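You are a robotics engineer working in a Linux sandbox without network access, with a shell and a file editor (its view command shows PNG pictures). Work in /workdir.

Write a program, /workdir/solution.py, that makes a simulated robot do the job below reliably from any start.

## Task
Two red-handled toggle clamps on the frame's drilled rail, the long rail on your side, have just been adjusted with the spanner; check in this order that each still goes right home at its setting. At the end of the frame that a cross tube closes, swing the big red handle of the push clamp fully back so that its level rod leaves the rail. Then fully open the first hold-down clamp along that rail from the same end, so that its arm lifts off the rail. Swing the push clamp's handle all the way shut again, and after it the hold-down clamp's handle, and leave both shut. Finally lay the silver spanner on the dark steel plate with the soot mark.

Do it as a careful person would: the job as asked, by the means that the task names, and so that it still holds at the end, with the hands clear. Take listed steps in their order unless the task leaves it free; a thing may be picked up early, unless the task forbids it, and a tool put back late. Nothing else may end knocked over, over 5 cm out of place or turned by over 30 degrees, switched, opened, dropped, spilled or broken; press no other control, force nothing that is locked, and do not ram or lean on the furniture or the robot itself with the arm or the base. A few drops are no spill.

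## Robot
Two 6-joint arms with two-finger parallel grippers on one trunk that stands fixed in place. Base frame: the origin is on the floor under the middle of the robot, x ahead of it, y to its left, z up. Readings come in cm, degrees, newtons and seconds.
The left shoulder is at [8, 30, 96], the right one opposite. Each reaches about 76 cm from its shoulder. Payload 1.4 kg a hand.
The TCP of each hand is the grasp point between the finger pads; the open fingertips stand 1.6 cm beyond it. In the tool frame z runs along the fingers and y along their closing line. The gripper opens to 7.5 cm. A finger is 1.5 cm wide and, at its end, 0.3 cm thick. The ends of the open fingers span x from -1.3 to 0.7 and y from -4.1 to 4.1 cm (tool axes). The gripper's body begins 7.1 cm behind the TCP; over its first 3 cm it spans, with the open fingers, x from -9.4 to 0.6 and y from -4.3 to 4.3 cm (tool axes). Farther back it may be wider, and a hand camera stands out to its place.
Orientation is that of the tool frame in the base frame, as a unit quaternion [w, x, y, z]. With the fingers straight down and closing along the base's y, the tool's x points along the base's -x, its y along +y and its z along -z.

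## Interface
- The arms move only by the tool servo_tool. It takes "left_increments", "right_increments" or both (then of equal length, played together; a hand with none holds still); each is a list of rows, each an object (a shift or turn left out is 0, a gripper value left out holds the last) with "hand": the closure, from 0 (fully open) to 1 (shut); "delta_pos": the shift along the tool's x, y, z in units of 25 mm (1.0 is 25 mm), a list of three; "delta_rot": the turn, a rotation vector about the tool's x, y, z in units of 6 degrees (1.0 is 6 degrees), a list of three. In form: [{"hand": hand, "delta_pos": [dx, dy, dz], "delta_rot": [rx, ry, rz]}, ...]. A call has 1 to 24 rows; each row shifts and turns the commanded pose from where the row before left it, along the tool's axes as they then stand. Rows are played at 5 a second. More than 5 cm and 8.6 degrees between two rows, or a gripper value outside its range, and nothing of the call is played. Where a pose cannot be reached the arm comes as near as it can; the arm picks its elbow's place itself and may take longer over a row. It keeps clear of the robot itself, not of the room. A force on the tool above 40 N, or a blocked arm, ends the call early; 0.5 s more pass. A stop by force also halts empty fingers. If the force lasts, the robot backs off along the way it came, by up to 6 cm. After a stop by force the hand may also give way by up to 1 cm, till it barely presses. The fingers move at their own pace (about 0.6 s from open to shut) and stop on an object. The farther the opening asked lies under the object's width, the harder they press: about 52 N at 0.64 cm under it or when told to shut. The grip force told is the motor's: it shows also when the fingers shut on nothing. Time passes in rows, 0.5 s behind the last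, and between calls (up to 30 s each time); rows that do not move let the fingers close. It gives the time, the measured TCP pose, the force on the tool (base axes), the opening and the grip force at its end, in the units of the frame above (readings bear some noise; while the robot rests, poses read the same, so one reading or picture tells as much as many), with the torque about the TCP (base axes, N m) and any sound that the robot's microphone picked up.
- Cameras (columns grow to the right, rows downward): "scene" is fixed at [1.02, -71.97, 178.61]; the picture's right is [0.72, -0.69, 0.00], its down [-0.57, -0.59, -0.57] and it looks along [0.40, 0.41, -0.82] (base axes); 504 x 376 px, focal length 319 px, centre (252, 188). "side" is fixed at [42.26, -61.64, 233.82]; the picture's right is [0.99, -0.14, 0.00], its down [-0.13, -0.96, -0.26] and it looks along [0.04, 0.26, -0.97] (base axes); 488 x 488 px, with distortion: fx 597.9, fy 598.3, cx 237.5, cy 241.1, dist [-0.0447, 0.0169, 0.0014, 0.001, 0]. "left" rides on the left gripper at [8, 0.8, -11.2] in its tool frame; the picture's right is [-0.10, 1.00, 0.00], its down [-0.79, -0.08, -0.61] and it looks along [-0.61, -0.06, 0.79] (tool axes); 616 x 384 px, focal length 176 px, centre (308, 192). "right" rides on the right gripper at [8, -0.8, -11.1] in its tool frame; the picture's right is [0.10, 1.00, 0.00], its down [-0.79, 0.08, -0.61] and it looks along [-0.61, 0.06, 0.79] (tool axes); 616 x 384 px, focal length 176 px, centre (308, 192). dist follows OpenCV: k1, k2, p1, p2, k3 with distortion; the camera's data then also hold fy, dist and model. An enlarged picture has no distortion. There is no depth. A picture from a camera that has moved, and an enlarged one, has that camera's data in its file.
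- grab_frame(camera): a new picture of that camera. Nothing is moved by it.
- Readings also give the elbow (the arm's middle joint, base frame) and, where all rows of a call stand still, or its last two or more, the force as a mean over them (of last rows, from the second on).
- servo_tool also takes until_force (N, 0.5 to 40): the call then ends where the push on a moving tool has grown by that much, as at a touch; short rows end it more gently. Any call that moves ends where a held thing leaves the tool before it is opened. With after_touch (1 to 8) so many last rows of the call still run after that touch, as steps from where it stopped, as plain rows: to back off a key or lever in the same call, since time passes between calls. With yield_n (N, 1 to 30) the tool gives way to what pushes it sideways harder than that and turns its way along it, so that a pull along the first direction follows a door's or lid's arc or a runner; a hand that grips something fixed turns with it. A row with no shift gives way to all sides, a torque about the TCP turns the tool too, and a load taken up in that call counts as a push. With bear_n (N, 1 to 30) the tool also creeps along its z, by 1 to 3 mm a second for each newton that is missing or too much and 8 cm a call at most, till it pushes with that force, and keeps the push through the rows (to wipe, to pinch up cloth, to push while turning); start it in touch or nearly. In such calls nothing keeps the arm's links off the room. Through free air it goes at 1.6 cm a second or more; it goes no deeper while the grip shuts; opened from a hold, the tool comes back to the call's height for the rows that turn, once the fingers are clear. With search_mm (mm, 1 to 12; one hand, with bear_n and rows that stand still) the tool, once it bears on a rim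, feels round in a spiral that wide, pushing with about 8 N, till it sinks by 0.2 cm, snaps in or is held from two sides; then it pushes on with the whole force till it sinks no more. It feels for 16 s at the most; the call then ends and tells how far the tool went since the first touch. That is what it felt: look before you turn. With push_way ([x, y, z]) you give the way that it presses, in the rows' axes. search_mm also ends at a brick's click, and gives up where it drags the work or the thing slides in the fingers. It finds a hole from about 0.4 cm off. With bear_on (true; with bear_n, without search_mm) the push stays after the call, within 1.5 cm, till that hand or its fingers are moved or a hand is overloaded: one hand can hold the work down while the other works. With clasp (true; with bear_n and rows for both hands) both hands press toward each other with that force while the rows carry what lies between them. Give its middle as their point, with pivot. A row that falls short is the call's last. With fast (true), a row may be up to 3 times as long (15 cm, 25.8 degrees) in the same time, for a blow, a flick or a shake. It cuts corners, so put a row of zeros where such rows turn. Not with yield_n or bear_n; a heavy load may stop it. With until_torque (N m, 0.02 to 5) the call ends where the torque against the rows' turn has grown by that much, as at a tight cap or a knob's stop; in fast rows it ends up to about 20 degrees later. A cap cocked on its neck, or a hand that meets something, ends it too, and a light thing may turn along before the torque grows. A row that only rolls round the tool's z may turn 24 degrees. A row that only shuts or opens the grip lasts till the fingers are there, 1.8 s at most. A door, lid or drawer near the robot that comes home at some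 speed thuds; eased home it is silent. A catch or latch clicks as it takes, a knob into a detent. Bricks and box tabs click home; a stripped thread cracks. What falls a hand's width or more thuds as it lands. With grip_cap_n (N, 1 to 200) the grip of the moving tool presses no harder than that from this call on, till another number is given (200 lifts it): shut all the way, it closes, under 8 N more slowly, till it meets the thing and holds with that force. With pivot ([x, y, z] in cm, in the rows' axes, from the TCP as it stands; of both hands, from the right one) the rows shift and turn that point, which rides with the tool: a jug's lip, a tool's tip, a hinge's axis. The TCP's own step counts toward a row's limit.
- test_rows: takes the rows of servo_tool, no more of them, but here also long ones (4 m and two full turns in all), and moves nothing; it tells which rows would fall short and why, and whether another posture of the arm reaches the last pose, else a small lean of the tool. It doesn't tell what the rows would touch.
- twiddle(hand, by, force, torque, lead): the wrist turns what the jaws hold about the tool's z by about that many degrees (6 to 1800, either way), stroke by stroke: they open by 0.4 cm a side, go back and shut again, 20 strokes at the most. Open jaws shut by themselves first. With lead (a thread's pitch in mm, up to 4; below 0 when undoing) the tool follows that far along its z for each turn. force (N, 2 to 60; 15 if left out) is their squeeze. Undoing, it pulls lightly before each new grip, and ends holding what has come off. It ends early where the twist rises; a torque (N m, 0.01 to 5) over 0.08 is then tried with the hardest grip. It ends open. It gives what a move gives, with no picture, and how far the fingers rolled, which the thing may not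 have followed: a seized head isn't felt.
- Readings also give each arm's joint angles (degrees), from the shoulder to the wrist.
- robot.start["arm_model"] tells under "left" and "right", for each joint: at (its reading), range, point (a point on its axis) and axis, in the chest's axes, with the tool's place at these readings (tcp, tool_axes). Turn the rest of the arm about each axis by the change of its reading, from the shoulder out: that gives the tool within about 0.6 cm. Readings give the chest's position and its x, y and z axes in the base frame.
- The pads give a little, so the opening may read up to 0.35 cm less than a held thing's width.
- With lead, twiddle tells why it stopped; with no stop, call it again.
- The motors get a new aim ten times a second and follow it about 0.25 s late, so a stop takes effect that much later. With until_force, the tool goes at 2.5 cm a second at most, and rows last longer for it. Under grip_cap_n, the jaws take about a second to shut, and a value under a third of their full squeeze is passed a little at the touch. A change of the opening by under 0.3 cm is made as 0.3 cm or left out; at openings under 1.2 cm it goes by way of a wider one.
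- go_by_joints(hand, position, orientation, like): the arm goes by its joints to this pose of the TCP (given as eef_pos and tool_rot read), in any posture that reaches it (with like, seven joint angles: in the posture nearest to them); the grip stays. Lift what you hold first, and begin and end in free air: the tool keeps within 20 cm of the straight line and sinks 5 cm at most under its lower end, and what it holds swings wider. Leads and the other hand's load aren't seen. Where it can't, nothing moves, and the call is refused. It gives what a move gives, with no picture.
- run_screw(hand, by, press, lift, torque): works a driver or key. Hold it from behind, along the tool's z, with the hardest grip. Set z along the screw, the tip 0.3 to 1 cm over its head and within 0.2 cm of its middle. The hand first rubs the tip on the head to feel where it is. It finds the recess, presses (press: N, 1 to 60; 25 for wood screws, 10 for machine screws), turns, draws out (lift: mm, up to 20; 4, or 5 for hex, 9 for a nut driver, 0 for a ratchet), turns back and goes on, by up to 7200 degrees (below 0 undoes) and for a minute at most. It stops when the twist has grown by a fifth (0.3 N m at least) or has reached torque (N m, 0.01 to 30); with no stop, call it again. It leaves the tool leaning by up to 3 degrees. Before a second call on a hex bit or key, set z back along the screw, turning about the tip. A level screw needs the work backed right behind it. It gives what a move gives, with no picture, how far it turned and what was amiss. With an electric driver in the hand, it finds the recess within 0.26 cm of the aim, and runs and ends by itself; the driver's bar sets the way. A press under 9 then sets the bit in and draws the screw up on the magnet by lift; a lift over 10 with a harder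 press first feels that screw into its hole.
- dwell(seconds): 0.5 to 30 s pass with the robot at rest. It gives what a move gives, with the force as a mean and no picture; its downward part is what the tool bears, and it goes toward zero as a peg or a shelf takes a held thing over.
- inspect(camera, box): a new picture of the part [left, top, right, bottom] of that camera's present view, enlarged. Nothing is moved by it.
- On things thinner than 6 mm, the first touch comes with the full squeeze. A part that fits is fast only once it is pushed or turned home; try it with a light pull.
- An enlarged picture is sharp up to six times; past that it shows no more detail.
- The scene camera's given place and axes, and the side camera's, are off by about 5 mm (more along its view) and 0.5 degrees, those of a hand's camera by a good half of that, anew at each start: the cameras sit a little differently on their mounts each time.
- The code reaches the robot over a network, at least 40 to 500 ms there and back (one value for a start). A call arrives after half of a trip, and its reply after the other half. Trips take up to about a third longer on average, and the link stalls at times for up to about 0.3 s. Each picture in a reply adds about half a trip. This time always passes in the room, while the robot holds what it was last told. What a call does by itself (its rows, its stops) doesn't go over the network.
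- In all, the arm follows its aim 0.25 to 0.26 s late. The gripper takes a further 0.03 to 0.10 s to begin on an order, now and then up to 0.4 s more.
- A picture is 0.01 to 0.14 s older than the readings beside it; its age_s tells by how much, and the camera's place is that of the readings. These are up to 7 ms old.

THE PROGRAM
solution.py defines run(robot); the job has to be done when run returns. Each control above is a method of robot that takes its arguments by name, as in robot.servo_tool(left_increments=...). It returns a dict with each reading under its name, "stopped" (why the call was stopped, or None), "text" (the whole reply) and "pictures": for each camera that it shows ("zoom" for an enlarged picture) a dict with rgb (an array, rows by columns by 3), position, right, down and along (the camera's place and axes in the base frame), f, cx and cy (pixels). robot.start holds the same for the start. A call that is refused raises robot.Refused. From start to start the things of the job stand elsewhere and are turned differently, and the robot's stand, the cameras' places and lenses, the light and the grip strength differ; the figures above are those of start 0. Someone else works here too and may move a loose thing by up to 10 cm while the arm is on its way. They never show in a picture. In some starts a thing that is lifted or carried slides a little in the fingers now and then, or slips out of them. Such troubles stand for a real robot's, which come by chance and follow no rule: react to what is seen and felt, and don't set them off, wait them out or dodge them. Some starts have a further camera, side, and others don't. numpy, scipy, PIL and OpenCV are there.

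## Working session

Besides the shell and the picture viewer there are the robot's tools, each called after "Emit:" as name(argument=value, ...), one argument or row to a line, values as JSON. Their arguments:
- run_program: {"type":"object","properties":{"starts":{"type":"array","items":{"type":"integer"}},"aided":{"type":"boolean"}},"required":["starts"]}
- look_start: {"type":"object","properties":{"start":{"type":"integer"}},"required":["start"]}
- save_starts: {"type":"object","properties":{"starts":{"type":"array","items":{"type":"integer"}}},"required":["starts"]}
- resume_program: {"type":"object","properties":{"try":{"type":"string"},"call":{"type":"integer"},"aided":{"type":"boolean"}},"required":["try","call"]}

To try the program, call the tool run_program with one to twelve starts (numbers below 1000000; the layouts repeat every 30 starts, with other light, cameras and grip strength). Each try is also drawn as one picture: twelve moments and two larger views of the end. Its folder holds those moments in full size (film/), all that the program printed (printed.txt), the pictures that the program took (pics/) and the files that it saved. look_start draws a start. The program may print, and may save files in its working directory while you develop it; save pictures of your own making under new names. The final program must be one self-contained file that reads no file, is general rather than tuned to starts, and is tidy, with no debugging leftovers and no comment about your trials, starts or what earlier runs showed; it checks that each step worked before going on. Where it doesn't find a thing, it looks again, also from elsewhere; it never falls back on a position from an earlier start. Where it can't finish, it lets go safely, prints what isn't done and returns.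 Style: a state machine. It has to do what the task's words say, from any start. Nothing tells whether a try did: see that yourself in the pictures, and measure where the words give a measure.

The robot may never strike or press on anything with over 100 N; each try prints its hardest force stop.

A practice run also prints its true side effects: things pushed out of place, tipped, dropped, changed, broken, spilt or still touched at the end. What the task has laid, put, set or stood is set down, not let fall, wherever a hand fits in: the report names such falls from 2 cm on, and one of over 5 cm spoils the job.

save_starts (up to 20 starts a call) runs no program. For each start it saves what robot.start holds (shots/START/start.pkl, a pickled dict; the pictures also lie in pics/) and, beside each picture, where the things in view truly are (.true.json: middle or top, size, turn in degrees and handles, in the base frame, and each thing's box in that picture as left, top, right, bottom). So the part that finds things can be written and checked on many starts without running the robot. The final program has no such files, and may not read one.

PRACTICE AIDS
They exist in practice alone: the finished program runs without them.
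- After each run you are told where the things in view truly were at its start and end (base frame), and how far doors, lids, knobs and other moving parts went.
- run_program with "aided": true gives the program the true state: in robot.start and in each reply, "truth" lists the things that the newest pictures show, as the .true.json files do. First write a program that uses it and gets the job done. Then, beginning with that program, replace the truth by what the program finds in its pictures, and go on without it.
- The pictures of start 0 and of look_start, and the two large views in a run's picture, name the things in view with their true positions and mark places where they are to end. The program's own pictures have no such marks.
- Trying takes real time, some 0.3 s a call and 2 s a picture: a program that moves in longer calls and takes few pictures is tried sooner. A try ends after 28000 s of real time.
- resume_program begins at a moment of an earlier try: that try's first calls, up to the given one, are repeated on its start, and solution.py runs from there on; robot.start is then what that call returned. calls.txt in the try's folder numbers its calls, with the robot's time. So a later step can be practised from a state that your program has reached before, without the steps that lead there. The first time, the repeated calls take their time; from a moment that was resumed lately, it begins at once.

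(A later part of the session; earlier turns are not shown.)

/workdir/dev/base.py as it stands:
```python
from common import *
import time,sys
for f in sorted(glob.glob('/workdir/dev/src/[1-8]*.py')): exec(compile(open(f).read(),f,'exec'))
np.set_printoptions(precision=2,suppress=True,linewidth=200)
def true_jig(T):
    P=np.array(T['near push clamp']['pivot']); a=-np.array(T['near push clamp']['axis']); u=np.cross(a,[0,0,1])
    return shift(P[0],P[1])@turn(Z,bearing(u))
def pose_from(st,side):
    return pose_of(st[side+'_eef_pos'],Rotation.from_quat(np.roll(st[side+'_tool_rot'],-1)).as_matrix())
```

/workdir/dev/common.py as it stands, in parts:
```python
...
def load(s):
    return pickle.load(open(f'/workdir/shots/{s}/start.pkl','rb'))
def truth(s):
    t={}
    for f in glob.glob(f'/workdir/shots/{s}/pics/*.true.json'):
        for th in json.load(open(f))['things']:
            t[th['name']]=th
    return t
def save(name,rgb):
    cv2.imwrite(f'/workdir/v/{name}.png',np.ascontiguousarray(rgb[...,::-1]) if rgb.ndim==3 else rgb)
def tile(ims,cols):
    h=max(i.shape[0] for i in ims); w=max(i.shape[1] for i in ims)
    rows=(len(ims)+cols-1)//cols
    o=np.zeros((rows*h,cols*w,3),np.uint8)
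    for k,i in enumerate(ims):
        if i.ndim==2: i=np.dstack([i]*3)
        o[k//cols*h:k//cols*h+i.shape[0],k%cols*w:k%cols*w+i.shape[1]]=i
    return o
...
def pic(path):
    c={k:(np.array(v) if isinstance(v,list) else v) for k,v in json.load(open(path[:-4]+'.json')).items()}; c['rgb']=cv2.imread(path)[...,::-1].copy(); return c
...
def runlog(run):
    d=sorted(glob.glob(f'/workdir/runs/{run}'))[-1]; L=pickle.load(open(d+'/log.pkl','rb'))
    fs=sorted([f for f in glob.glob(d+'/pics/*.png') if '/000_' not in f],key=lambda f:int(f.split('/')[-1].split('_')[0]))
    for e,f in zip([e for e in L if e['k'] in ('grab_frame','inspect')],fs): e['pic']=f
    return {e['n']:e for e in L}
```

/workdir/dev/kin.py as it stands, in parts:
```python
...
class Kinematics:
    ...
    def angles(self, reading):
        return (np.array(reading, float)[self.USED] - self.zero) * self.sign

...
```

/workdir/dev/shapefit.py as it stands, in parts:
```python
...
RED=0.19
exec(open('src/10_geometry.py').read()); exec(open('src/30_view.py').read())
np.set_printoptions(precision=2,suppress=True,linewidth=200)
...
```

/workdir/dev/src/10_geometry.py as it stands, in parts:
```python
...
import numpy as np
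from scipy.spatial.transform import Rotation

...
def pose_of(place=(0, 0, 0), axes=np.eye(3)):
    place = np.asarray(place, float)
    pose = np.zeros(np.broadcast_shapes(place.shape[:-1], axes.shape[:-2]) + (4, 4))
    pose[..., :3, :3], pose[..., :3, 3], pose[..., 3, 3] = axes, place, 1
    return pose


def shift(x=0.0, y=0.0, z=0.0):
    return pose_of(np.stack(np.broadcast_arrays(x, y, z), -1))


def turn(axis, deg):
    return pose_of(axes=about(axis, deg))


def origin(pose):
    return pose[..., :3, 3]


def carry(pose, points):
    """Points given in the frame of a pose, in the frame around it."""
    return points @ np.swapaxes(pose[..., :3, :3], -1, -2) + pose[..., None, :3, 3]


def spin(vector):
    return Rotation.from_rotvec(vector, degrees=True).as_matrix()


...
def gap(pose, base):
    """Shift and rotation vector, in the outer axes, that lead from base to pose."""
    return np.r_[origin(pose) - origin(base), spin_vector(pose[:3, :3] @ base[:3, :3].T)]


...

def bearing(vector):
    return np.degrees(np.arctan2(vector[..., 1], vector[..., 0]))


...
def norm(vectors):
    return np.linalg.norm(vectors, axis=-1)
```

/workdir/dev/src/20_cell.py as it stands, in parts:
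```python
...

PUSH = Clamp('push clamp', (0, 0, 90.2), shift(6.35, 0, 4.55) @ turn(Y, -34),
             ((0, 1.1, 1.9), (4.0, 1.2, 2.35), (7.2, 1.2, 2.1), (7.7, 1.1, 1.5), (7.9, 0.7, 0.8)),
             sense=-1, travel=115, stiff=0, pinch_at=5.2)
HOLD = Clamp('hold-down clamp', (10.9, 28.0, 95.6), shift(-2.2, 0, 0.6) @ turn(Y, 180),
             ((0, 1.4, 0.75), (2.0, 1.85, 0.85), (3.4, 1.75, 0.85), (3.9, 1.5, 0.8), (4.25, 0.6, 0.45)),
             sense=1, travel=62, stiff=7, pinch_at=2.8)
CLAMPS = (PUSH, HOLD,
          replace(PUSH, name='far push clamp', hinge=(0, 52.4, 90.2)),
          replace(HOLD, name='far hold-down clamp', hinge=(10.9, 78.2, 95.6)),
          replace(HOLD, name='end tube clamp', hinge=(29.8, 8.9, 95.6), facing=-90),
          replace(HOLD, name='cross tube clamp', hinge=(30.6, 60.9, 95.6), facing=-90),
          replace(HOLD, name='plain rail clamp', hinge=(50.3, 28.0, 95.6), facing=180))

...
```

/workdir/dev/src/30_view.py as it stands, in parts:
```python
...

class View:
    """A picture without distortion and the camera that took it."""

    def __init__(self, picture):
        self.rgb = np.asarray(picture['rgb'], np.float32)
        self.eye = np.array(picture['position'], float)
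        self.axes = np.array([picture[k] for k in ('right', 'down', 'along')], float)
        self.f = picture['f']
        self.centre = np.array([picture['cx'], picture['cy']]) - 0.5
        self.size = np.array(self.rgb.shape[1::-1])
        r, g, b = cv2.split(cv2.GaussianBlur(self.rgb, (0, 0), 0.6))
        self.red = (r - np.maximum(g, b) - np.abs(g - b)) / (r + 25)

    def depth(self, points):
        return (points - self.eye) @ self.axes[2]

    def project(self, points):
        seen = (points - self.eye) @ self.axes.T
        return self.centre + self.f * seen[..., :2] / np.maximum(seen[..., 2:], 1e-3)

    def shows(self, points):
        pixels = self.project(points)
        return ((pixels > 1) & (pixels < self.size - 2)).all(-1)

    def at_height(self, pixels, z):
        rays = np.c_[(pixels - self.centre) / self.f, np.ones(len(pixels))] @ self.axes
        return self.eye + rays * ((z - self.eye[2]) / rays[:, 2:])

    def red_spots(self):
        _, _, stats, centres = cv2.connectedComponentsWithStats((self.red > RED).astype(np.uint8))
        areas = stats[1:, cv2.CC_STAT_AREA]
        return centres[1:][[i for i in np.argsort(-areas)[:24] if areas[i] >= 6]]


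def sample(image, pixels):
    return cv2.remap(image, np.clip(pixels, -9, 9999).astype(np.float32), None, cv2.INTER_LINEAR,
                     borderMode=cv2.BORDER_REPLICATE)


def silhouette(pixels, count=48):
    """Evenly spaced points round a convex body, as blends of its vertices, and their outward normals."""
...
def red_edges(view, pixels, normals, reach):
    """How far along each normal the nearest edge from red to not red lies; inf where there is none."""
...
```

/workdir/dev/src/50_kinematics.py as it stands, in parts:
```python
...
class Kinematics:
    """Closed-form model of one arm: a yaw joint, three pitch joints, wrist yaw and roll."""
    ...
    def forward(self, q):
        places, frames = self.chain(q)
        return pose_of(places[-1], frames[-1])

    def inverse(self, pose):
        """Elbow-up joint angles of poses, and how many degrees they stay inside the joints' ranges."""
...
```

```bash
cd /workdir/dev/src && python3 - <<'E'
s=open('30_view.py').read()
a=s.index('class View:'); b=s.index('    def red_spots')
s=s[:a]+'''class View:
    """A picture and its camera's pose. A hand camera's view also holds the arm's joint readings."""

    def __init__(self, name, picture, joints=None):
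        self.name, self.joints = name, joints
        self.rgb = np.asarray(picture['rgb'], np.float32)
        self.given = pose_of(picture['position'], np.array([picture[k] for k in ('right', 'down', 'along')]).T)
        self.pose = self.given
        self.f = picture['f']
        self.centre = np.array([picture['cx'], picture['cy']]) - 0.5
        self.size = np.array(self.rgb.shape[1::-1])
        r, g, b = cv2.split(cv2.GaussianBlur(self.rgb, (0, 0), 0.6))
        self.red = (r - np.maximum(g, b) - np.abs(g - b)) / (r + 25)

    def lens(self, points):
        """Pixels of points in the camera's frame."""
        return self.centre + self.f * points[..., :2] / np.maximum(points[..., 2:], 1e-3)

    def project(self, points):
        return self.lens(carry(np.linalg.inv(self.pose), points))

    def holds(self, pixels):
        return ((pixels > 1) & (pixels < self.size - 2)).all(-1)

    def shows(self, pixels):
        """Which pixels lie in the picture and beside the gripper."""
        return self.holds(pixels) & ((self.joints is None) | beside_gripper((pixels - self.centre) / self.f))

    def at_height(self, pixels, z):
        """Where the rays through those pixels that look down meet a level plane."""
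        rays = np.c_[(pixels - self.centre) / self.f, np.ones(len(pixels))] @ self.pose[:3, :3].T
        rays = rays[rays[:, 2] < 0]
        return origin(self.pose) + rays * ((z - origin(self.pose)[2]) / rays[:, 2:])

'''+s[b:]
s=s.replace('def sample(','''def beside_gripper(slopes):
    """Whether a hand camera's rays (right and down, over along) pass the wedge that the gripper fills."""
    return np.abs(slopes[..., 0]) > np.minimum(2 * slopes[..., 1] + 0.65, 0.8)


def sample(''')
open('30_view.py','w').write(s)
s=open('10_geometry.py').read()
s=s.replace('def bearing','''def motion(step):
    return pose_of(step[:3], spin(step[3:6]))


def bearing''')
open('10_geometry.py','w').write(s)
E
cat > 32_fit.py <<'E'
def match_outline(view, outline, normals, leaps, tolerance):
    """Finds a grip's outline where expected or a leap away: offsets along the normals, and their weights."""
    size = np.sqrt(cv2.contourArea(outline.astype(np.float32)))
    found = []
    for leap in np.r_[[[0, 0]], leaps]:
        offsets = red_edges(view, outline + leap, normals, 2 + 0.3 * size)
        weights = np.exp(-(offsets / (0.7 + tolerance * size)) ** 2)
        found.append((np.where(weights > 0, offsets, 0) + normals @ leap, weights))
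    return max(found, key=lambda match: match[1].sum())


@dataclass
class Fit:
    """How the jig (shift and turn in the camera's frame) and one handle's angle differ from what was expected."""
    change: np.ndarray
    covariance: np.ndarray
    matches: dict


def fit_grips(views, sight, covariance, angles, target):
    """Lays the grips' outlines on those in one camera's views, the nearest first.

    sight is the jig's expected pose in the camera's frame; the target's handle may turn as well.
    """
    def vertices(clamp, change):
        return carry(motion(change) @ sight, clamp.vertices(angles[clamp] + change[6] * (clamp is target)))

    change, prior, terms = np.zeros(7), np.linalg.inv(covariance), {}
    spots = {view: view.red_spots() for view in views}
    for sweep, clamp in product(range(5), sorted(angles, key=lambda clamp: norm(vertices(clamp, change)).min())):
        points = np.array([vertices(clamp, change + step) for step in 0.01 * np.eye(8, 7, -1)])
        for view in views:
            terms.pop((clamp, view), None)
            pixels = view.lens(points)
            if (view.holds if clamp is target else view.shows)(pixels[0]).mean() < 0.6 or points[0, :, 2].min() < 3:
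                continue
            blend, normals = silhouette(pixels[0])
            outline, flow = blend @ pixels[0], blend @ (pixels[1:] - pixels[0]) / 0.01
            drift = flow.mean(1)
            scatter = drift.T @ np.linalg.solve(prior + sum(term[0] for term in terms.values()), drift) + np.eye(2)
            leaps = spots[view] - outline.mean(0)
            likely = (leaps @ np.linalg.inv(scatter) * leaps).sum(1) < (16 if sweep < 2 else 0)
            offsets, weights = match_outline(view, outline, normals, leaps[likely], 0.15 if sweep < 2 else 0.05)
            noise = np.hypot(0.5, 0.04 * view.f / points[0, :, 2].mean())
            slopes = (flow * normals).sum(-1)
            weighted = slopes * weights * np.clip(4 * weights.mean() - 1.4, 0, 1) / (8 * noise ** 2)
            terms[clamp, view] = weighted @ slopes.T, weighted @ (offsets + change @ slopes), weights.mean()
        covariance = np.linalg.inv(prior + sum(term[0] for term in terms.values()))
        change = covariance @ sum((term[1] for term in terms.values()), np.zeros(7))
    matches = {clamp: max(terms.get((clamp, view), (0, 0, 0))[2] for view in views) for clamp in angles}
    return Fit(change, covariance, matches)


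def read_angle(view, sight, covariance, clamp):
    """A handle's angle, its variance and how well the grip's outline matches there."""
    def match(angle):
        pixels = view.lens(carry(sight, clamp.vertices(angle)))
        blend, normals = silhouette(pixels)
        return match_outline(view, blend @ pixels, normals, np.zeros((0, 2)), 0.15)[1].sum()

    guess = max(np.arange(0, clamp.travel + 2, 2), key=match)
    fit = fit_grips([view], sight, block_diag(covariance, 25), {clamp: guess}, clamp)
    return guess + fit.change[6], fit.covariance[6, 6], fit.matches[clamp]


class Calibration:
    """Kalman filter for the jig's place, how each camera sits on its mount and the joints' offsets."""

    def __init__(self, jig, cameras, models):
        spreads = {'jig': (4, 4, 8)}
        spreads.update({name: (0.5, 0.5, 1.0, 0.5, 0.5, 0.5) for name in cameras})
        spreads.update({side: (0.3, 0.3, 0.6, 0.3, 0.3, 0.3, 1, 1, 1, 3, 3, 3.5) for side in models})
        ends = np.cumsum([len(spread) for spread in spreads.values()])
        self.slots = {name: slice(end - len(spreads[name]), end) for name, end in zip(spreads, ends)}
        self.state = np.r_[origin(jig)[:2], bearing(jig[:3, X]), np.zeros(ends[-1] - 3)]
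        self.covariance = np.diag(np.concatenate(list(spreads.values())) ** 2)
        self.models = models

    def jig(self, step=0):
        x, y, yaw = (self.state + step)[self.slots['jig']]
        return shift(x, y) @ turn(Z, yaw)

    def offsets(self, side):
        return self.state[self.slots[side]][6:]

    def camera(self, view, step=0):
        errors = (self.state + step)[self.slots[view.name]]
        pose = view.given @ motion(errors)
        if view.joints is None:
            return pose
        true, read = self.models[view.name].forward(np.array([view.joints + errors[6:], view.joints]))
        return true @ np.linalg.inv(read) @ pose

    def expect(self, view):
        """The jig's pose in the view's camera frame, its covariance and how it changes with the state."""
        sight, *moved = [np.linalg.inv(self.camera(view, step)) @ self.jig(step)
                         for step in 0.01 * np.eye(len(self.state) + 1, len(self.state), -1)]
        slopes = np.array([gap(pose @ np.linalg.inv(sight), np.eye(4)) for pose in moved]).T / 0.01
        play = np.repeat((0.02, 0.01) if view.joints is None else (0.1, 0.2), 3)
        return sight, slopes @ self.covariance @ slopes.T + np.diag(play ** 2), slopes

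    def observe(self, views, angles, least, target=None):
        """Learns from one camera's views, if their grips match well enough; tells how well each matches."""
        sight, covariance, slopes = self.expect(views[0])
        fit = fit_grips(views, sight, block_diag(covariance, 1 if angles.get(target) else 0.01), angles, target)
        change = fit.change[:6]
        if sum(fit.matches.values()) < least or change @ np.linalg.solve(covariance, change) > 40:
            return dict.fromkeys(angles, 0)
        gain = self.covariance @ slopes.T @ np.linalg.inv(covariance)
        self.state = self.state + gain @ change
        self.covariance = self.covariance - gain @ (covariance - fit.covariance[:6, :6]) @ gain.T
        return fit.matches


def guess_jig(view):
    """Poses of the jig that put two red spots on the two clamps' grips, those that explain most spots first."""
    grips = np.array([clamp.vertices(0).mean(0) for clamp in CLAMPS])
    spots = view.at_height(view.red_spots(), grips[:, 2].mean())
    spots = spots[norm(spots[:, :2]) < 160]
    slack = 2.5 if view.joints is None else 6
    guesses = []
    for first, second in permutations(spots, 2):
        jig = turn(Z, bearing(second - first) - bearing(grips[1] - grips[0]))
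        jig = shift(*((first + second) / 2 - carry(jig, grips[:2]).mean(0))[:2]) @ jig
        misses = norm(carry(jig, grips)[:, None] - spots).min(1)
        if misses[0] < slack and origin(np.linalg.inv(jig))[0] < 0:
            guesses.append((np.minimum(misses, 2.5 * slack).sum(), jig))
    return [jig for _, jig in sorted(guesses, key=lambda guess: guess[0])[:3]]


E
sed -i 's/^from scipy.spatial.transform import Rotation/from scipy.linalg import block_diag\nfrom scipy.spatial.transform import Rotation/' 10_geometry.py
cd .. && cat >> base.py <<'E'
def run_views(run,s):
    L=runlog(run); K={k:Kinematics(load(s%30),k) for k in ('right','left')}; out=[]
    for e in L.values():
        if 'pic' in e:
            n=e['kw']['camera']; v=View(n,pic(e['pic']),K[n].inverse(pose_from(e['read'],n))[0] if n in K else None)
            v.e=e; v.angles=dict.fromkeys(CLAMPS,0.); 
            for c,k in ((PUSH,'near push clamp'),(HOLD,'drilled rail near clamp')): v.angles[c]=(e['T'].get(k) or {}).get('now',0)
            out.append(v)
    return out,K
E
cat > ba.py <<'E'
from base import *
RUNS=[(2,['014_start2','013_start2']),(7,['014_start7','013_start7'])]
data=[]
for s,runs in RUNS:
    V=[]
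    for r in runs:
        v,K=run_views(r,s)
        for x in v: x.rgb=None
        V+=[x for x in v if not(r=='013_start2' and (77<x.e['n']<85 or 104<x.e['n']<112))]
    cal=Calibration(true_jig(truth(s)),['scene','side'],K); ok=0
    for v in V: m=cal.observe([v],v.angles,2.5 if v.f<200 and v.e['pic'].find('014_')>0 else .6); ok+=sum(m.values())>0
    print(s,ok,len(V),{k:cal.state[v].round(1) for k,v in cal.slots.items()}); data.append((cal,V,true_jig(truth(s))))
def build(p):
    B=replace(PUSH,root=shift(p[0],0,p[1])@turn(Y,p[2]),sections=tuple(zip(np.r_[0,p[3:7]],p[7:12],p[12:17])))
    q=p[17:]; H=replace(HOLD,hinge=(10.9+q[17],28+q[18],95.6+q[19]),root=shift(q[0],0,q[1])@turn(Y,q[2]),sections=tuple(zip(np.r_[0,q[3:7]],q[7:12],q[12:17])))
    return [B,H]+[replace(B if i==0 else H,hinge=tuple(c.hinge+q[20+3*i:23+3*i]),facing=c.facing) for i,c in enumerate(CLAMPS[2:])]
def pack(c,e): S=np.array(c.sections); return np.r_[c.root[0,3],c.root[2,3],e,S[1:,0],S[:,1],S[:,2]]
p0=np.r_[pack(PUSH,-34),pack(HOLD,180),np.zeros(18)]; p=p0.copy(); n=len(p)
sig=np.full(n,.2); sig[[2,19]]=3; sig[34:43]=.04; sig[43:]=.4; sig[45::3]=.04
for it in range(5):
    C=[build(p+d) for d in .005*np.eye(n+1,n,-1)]
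    N=n+39*len(data); A=np.zeros((N,N)); b=np.zeros(N); A[:n,:n]=np.diag(sig**-2.); b[:n]=-(p-p0)/sig**2; Q=[]
    cache={}
    for r,(cal,V,J) in enumerate(data):
        c0=Calibration(J,['scene','side'],cal.models); P=np.linalg.inv(c0.covariance); P[:3,:3]=np.eye(3)*400; idx=np.r_[:n,n+39*r:n+39*r+39]
        A[np.ix_(idx[n:],idx[n:])]+=P; b[idx[n:]]-=P@(cal.state-c0.state)
        for v in V:
            sight,_,H=cal.expect(v); a=np.zeros((n+6,n+6)); g=np.zeros(n+6)
            for i,c in enumerate(CLAMPS):
                key=i,v.angles[c]
                if key not in cache: cache[key]=np.array([k[i].vertices(key[1]) for k in C])
                pts=carry(sight,cache[key])
                if v.holds(v.lens(pts[0])).mean()<.9 or pts[0,:,2].min()<3: continue
                px=v.lens(np.r_[pts,[carry(motion(d),pts[0]) for d in .005*np.eye(6)]]); bl,nr=silhouette(px[0])
                e,w=match_outline(v,bl@px[0],nr,np.zeros((0,2)),.15); d=np.linalg.lstsq(nr*w[:,None],e*w,rcond=None)[0]
                e,w=match_outline(v,bl@px[0]+d,nr,np.zeros((0,2)),.05); e=e+nr@d
                if w.mean()<.6: continue
                Q.append(w.mean()); S=((bl@(px[1:]-px[0]))*nr).sum(-1)/.005; W=S*w/(8*np.hypot(.6,.02*v.f/pts[0,:,2].mean())**2); a+=W@S.T; g+=W@e
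            play=np.diag(np.repeat((0.01,0.005) if v.joints is None else (.1,.2),3)**-2.); M=a[:,n:]@np.linalg.inv(a[n:,n:]+play); g=g-M@g[n:]; a=a-M@a[n:]
            T=block_diag(np.eye(n),H); A[np.ix_(idx,idx)]+=T.T@a@T; b[idx]+=T.T@g
    x=np.linalg.solve(A,b)*.8; p+=x[:n]
    for r,(cal,V,J) in enumerate(data): cal.state+=x[n+39*r:n+39*r+39]
    print(it,len(Q),np.mean(Q).round(3),end=' | ')
print('\n',p[:17],'\n',p[17:34],'\n',p[34:].reshape(-1,3))
for cal,_,_ in data: print({k:cal.state[v].round(1) for k,v in cal.slots.items()})
pickle.dump([c.state for c,_,_ in data],open('ba.pkl','wb'))
E
time python3 ba.py | sed 's/array//g; s/ \+/ /g'
```

```text
2 58 99 {'jig': ([ 57.4, -28.1, -0.6]), 'scene': ([-1. , -0.7, 0.2, -0.5, 0.5, 0.7]), 'side': ([ 0.1, -0.8, 0.2, 0.2, 0.1, -0.1]), 'right': ([-0.3, 0.1, 0.5, -0.3, -0.1, -0. , -0.1, 1.2, -1.1, 4.2, 1.4, -1. ]), 'left': ([ 0.4, 0.2, -0.6, -0.6, 0.1, -0.1, -0.4, -0.2, 0.3, 0.6, 0. , -5.6])}
7 65 103 {'jig': ([ 48.7, -27.2, 0.7]), 'scene': ([ 0.3, 0.2, -0.7, -0.4, -0.9, -0.7]), 'side': ([-0.3, 0.4, -0.6, -0.1, 0.1, -0.9]), 'right': ([-0.2, 0. , -0.4, -0.3, -0.2, -0.1, 1.9, 0.4, -0.6, -1.3, 3.4, -1.1]), 'left': ([-0. , -0.5, 0.1, -0.2, 0.1, 0. , 0.4, 0.6, -0.5, 1.8, -0.6, 0.1])}
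0 506 0.811 | 1 514 0.825 | 2 513 0.828 | 3 510 0.829 | 4 510 0.829 | 
 [ 6.33 4.42 -33.52 3.59 7.17 7.59 7.74 1.2 1.19 1.14 1.12 0.7 1.82 2.22 2.02 1.36 0.86] 
 [ -2.18 0.64 179.93 1.61 3.5 3.82 4.1 1.41 1.77 1.63 1.4 0.74 0.71 0.85 0.8 0.78 0.61] 
 [[-0.06 0.02 -0.04]
 [-0.03 0.06 0.06]
 [-0.07 -0.01 0. ]
 [-0.04 -0.26 -0.09]
 [-0.26 -0.21 -0.01]
 [ 0.32 -0.07 -0.01]]
{'jig': ([ 58. , -27.7, 0. ]), 'scene': ([-0.1, -0.3, -0.2, -0.5, -0.1, 0.2]), 'side': ([ 0. , -0.3, 0.3, 0.2, -0. , -0.5]), 'right': ([-0.3, -0.1, 0.6, -0.2, -0.2, -0.1, 0.3, 1.4, -1.7, 4.4, 1.4, -0.9]), 'left': ([ 0.3, 0.2, -0.5, -0.5, 0.2, -0. , -0. , -0.3, 0.7, 0.3, -0.2, -5.6])}
{'jig': ([ 48.3, -27.6, 0.2]), 'scene': ([ 0.1, 0.8, 0.6, -0.1, -0.7, -0.1]), 'side': ([-0.2, 0.2, -0.5, -0. , 0.1, -0.1]), 'right': ([-0.2, 0.2, -0.7, -0.3, -0.3, -0.2, 1.6, 0.2, 0.1, -1.5, 3.5, -0.9]), 'left': ([-0. , -0.6, 0.2, 0. , 0. , 0. , -0.1, 0.6, -0.5, 1.7, -0.5, 0.2])}
real	0m17.019s
user	0m16.589s
sys	0m0.467s
```

```bash
cd /workdir/dev && python3 - <<'E'
s=open('src/20_cell.py').read()
for a,b in [("shift(6.35, 0, 4.55) @ turn(Y, -34)","shift(6.33, 0, 4.42) @ turn(Y, -33.5)"),
("((0, 1.1, 1.9), (4.0, 1.2, 2.35), (7.2, 1.2, 2.1), (7.7, 1.1, 1.5), (7.9, 0.7, 0.8))","((0, 1.2, 1.82), (3.6, 1.2, 2.22), (7.15, 1.15, 2.02), (7.6, 1.1, 1.36), (7.75, 0.7, 0.85))"),
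("shift(-2.2, 0, 0.6)","shift(-2.22, 0, 0.61)"),
("((0, 1.4, 0.75), (2.0, 1.85, 0.85), (3.4, 1.75, 0.85), (3.9, 1.5, 0.8), (4.25, 0.6, 0.45))","((0, 1.4, 0.72), (1.6, 1.77, 0.85), (3.5, 1.63, 0.8), (3.82, 1.4, 0.78), (4.1, 0.74, 0.6))"),
("(29.8, 8.9,","(29.8, 8.6,"),("(30.6, 60.9,","(30.4, 60.7,"),("(50.3, 28.0,","(50.6, 27.9,")]:
    assert a in s; s=s.replace(a,b)
open('src/20_cell.py','w').write(s)
E
cat > tk.py <<'E'
from base import *
ref=pickle.load(open('ba.pkl','rb')); rng=np.random.default_rng(0); tips=[]
for s,st in zip((2,7),ref):
    V,K=run_views(f'014_start{s}',s); J=true_jig(truth(s)); R=Calibration(J,['scene','side'],K); R.state=st
    for side in ('right','left'):
      for n in (4,8,14):
        E=[];acc=0
        for t in range(5):
            cal=Calibration(guess_jig(V[0])[0],['scene','side'],K); cal.observe([V[0]],V[0].angles,1.4)
            H=[v for v in V if v.name==side]
            for i in rng.permutation(len(H))[:n]: acc+=sum(cal.observe([H[i]],H[i].angles,2.4).values())>0
            # fingertip error at the paddle (relative to the jig) and on the bench
            o=[]
            for P in (J@shift(7,28,96)@turn(Y,90)@turn(Z,-90),shift(35,-50 if side=='right' else 50,78)@turn(Y,170)):
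                q=K[side].inverse(cal.jig()@np.linalg.inv(J)@P)[0]-cal.offsets(side)+R.offsets(side); o.append(gap(K[side].forward(q),R.jig()@np.linalg.inv(J)@P))
            E.append(np.r_[o[0],o[1][:3],(cal.state-st)[cal.slots[side]][:3]])
        print(s,side,n,acc/5,np.sqrt(np.mean(np.square(E),0)))
      v=View(side,load(s)['pictures'][side],K[side].inverse(pose_from(load(s),side))[0]); im=cv2.resize(np.clip(255*(v.rgb/255)**.5,0,255).astype(np.uint8),None,fx=4,fy=4,interpolation=cv2.INTER_CUBIC)
      pts=carry(pose_from(load(s),side),np.array([(x,y,1.6) for x in (-1.3,.7) for y in (-3.75,3.75)]))
      for pose,col in ((v.given,(255,0,0)),(v.given@motion(st[R.slots[side]]),(0,255,0))):
          v.pose=pose
          for q in v.project(pts): cv2.circle(im,tuple(((q+.5)*4).astype(int)),2,col,-1)
      tips.append(im[140*4:200*4,225*4:391*4])
save('c',tile(tips,2))
E
python3 tk.py
```

```text
2 right 4 2.2 [0.59 0.35 0.29 0.32 0.58 0.14 0.49 0.26 0.14 0.2  0.11 0.37]
2 right 8 5.4 [0.51 0.25 0.06 0.33 0.18 0.17 0.58 0.28 0.11 0.11 0.21 0.29]
2 right 14 9.0 [0.55 0.2  0.04 0.12 0.05 0.17 0.6  0.26 0.1  0.05 0.2  0.27]
2 left 4 3.6 [0.22 0.17 0.1  0.43 0.19 0.21 0.29 0.56 0.11 0.13 0.08 0.12]
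2 left 8 6.4 [0.16 0.1  0.06 0.11 0.08 0.22 0.16 0.25 0.03 0.06 0.11 0.22]
2 left 14 11.6 [0.11 0.06 0.04 0.16 0.11 0.12 0.12 0.22 0.04 0.02 0.1  0.17]
7 right 4 3.8 [0.24 0.2  0.33 0.21 0.23 0.31 0.55 0.22 0.21 0.14 0.3  0.48]
7 right 8 6.4 [0.22 0.08 0.23 0.33 0.22 0.34 0.66 0.17 0.11 0.06 0.23 0.29]
7 right 14 11.8 [0.18 0.05 0.2  0.23 0.19 0.3  0.57 0.05 0.09 0.08 0.26 0.32]
7 left 4 2.6 [0.39 0.23 0.24 0.72 0.31 0.19 0.31 0.54 0.11 0.14 0.21 0.26]
7 left 8 6.4 [0.3  0.08 0.11 0.3  0.18 0.15 0.13 0.43 0.07 0.11 0.14 0.18]
7 left 14 11.0 [0.22 0.03 0.04 0.15 0.11 0.06 0.06 0.38 0.06 0.11 0.11 0.16]
```

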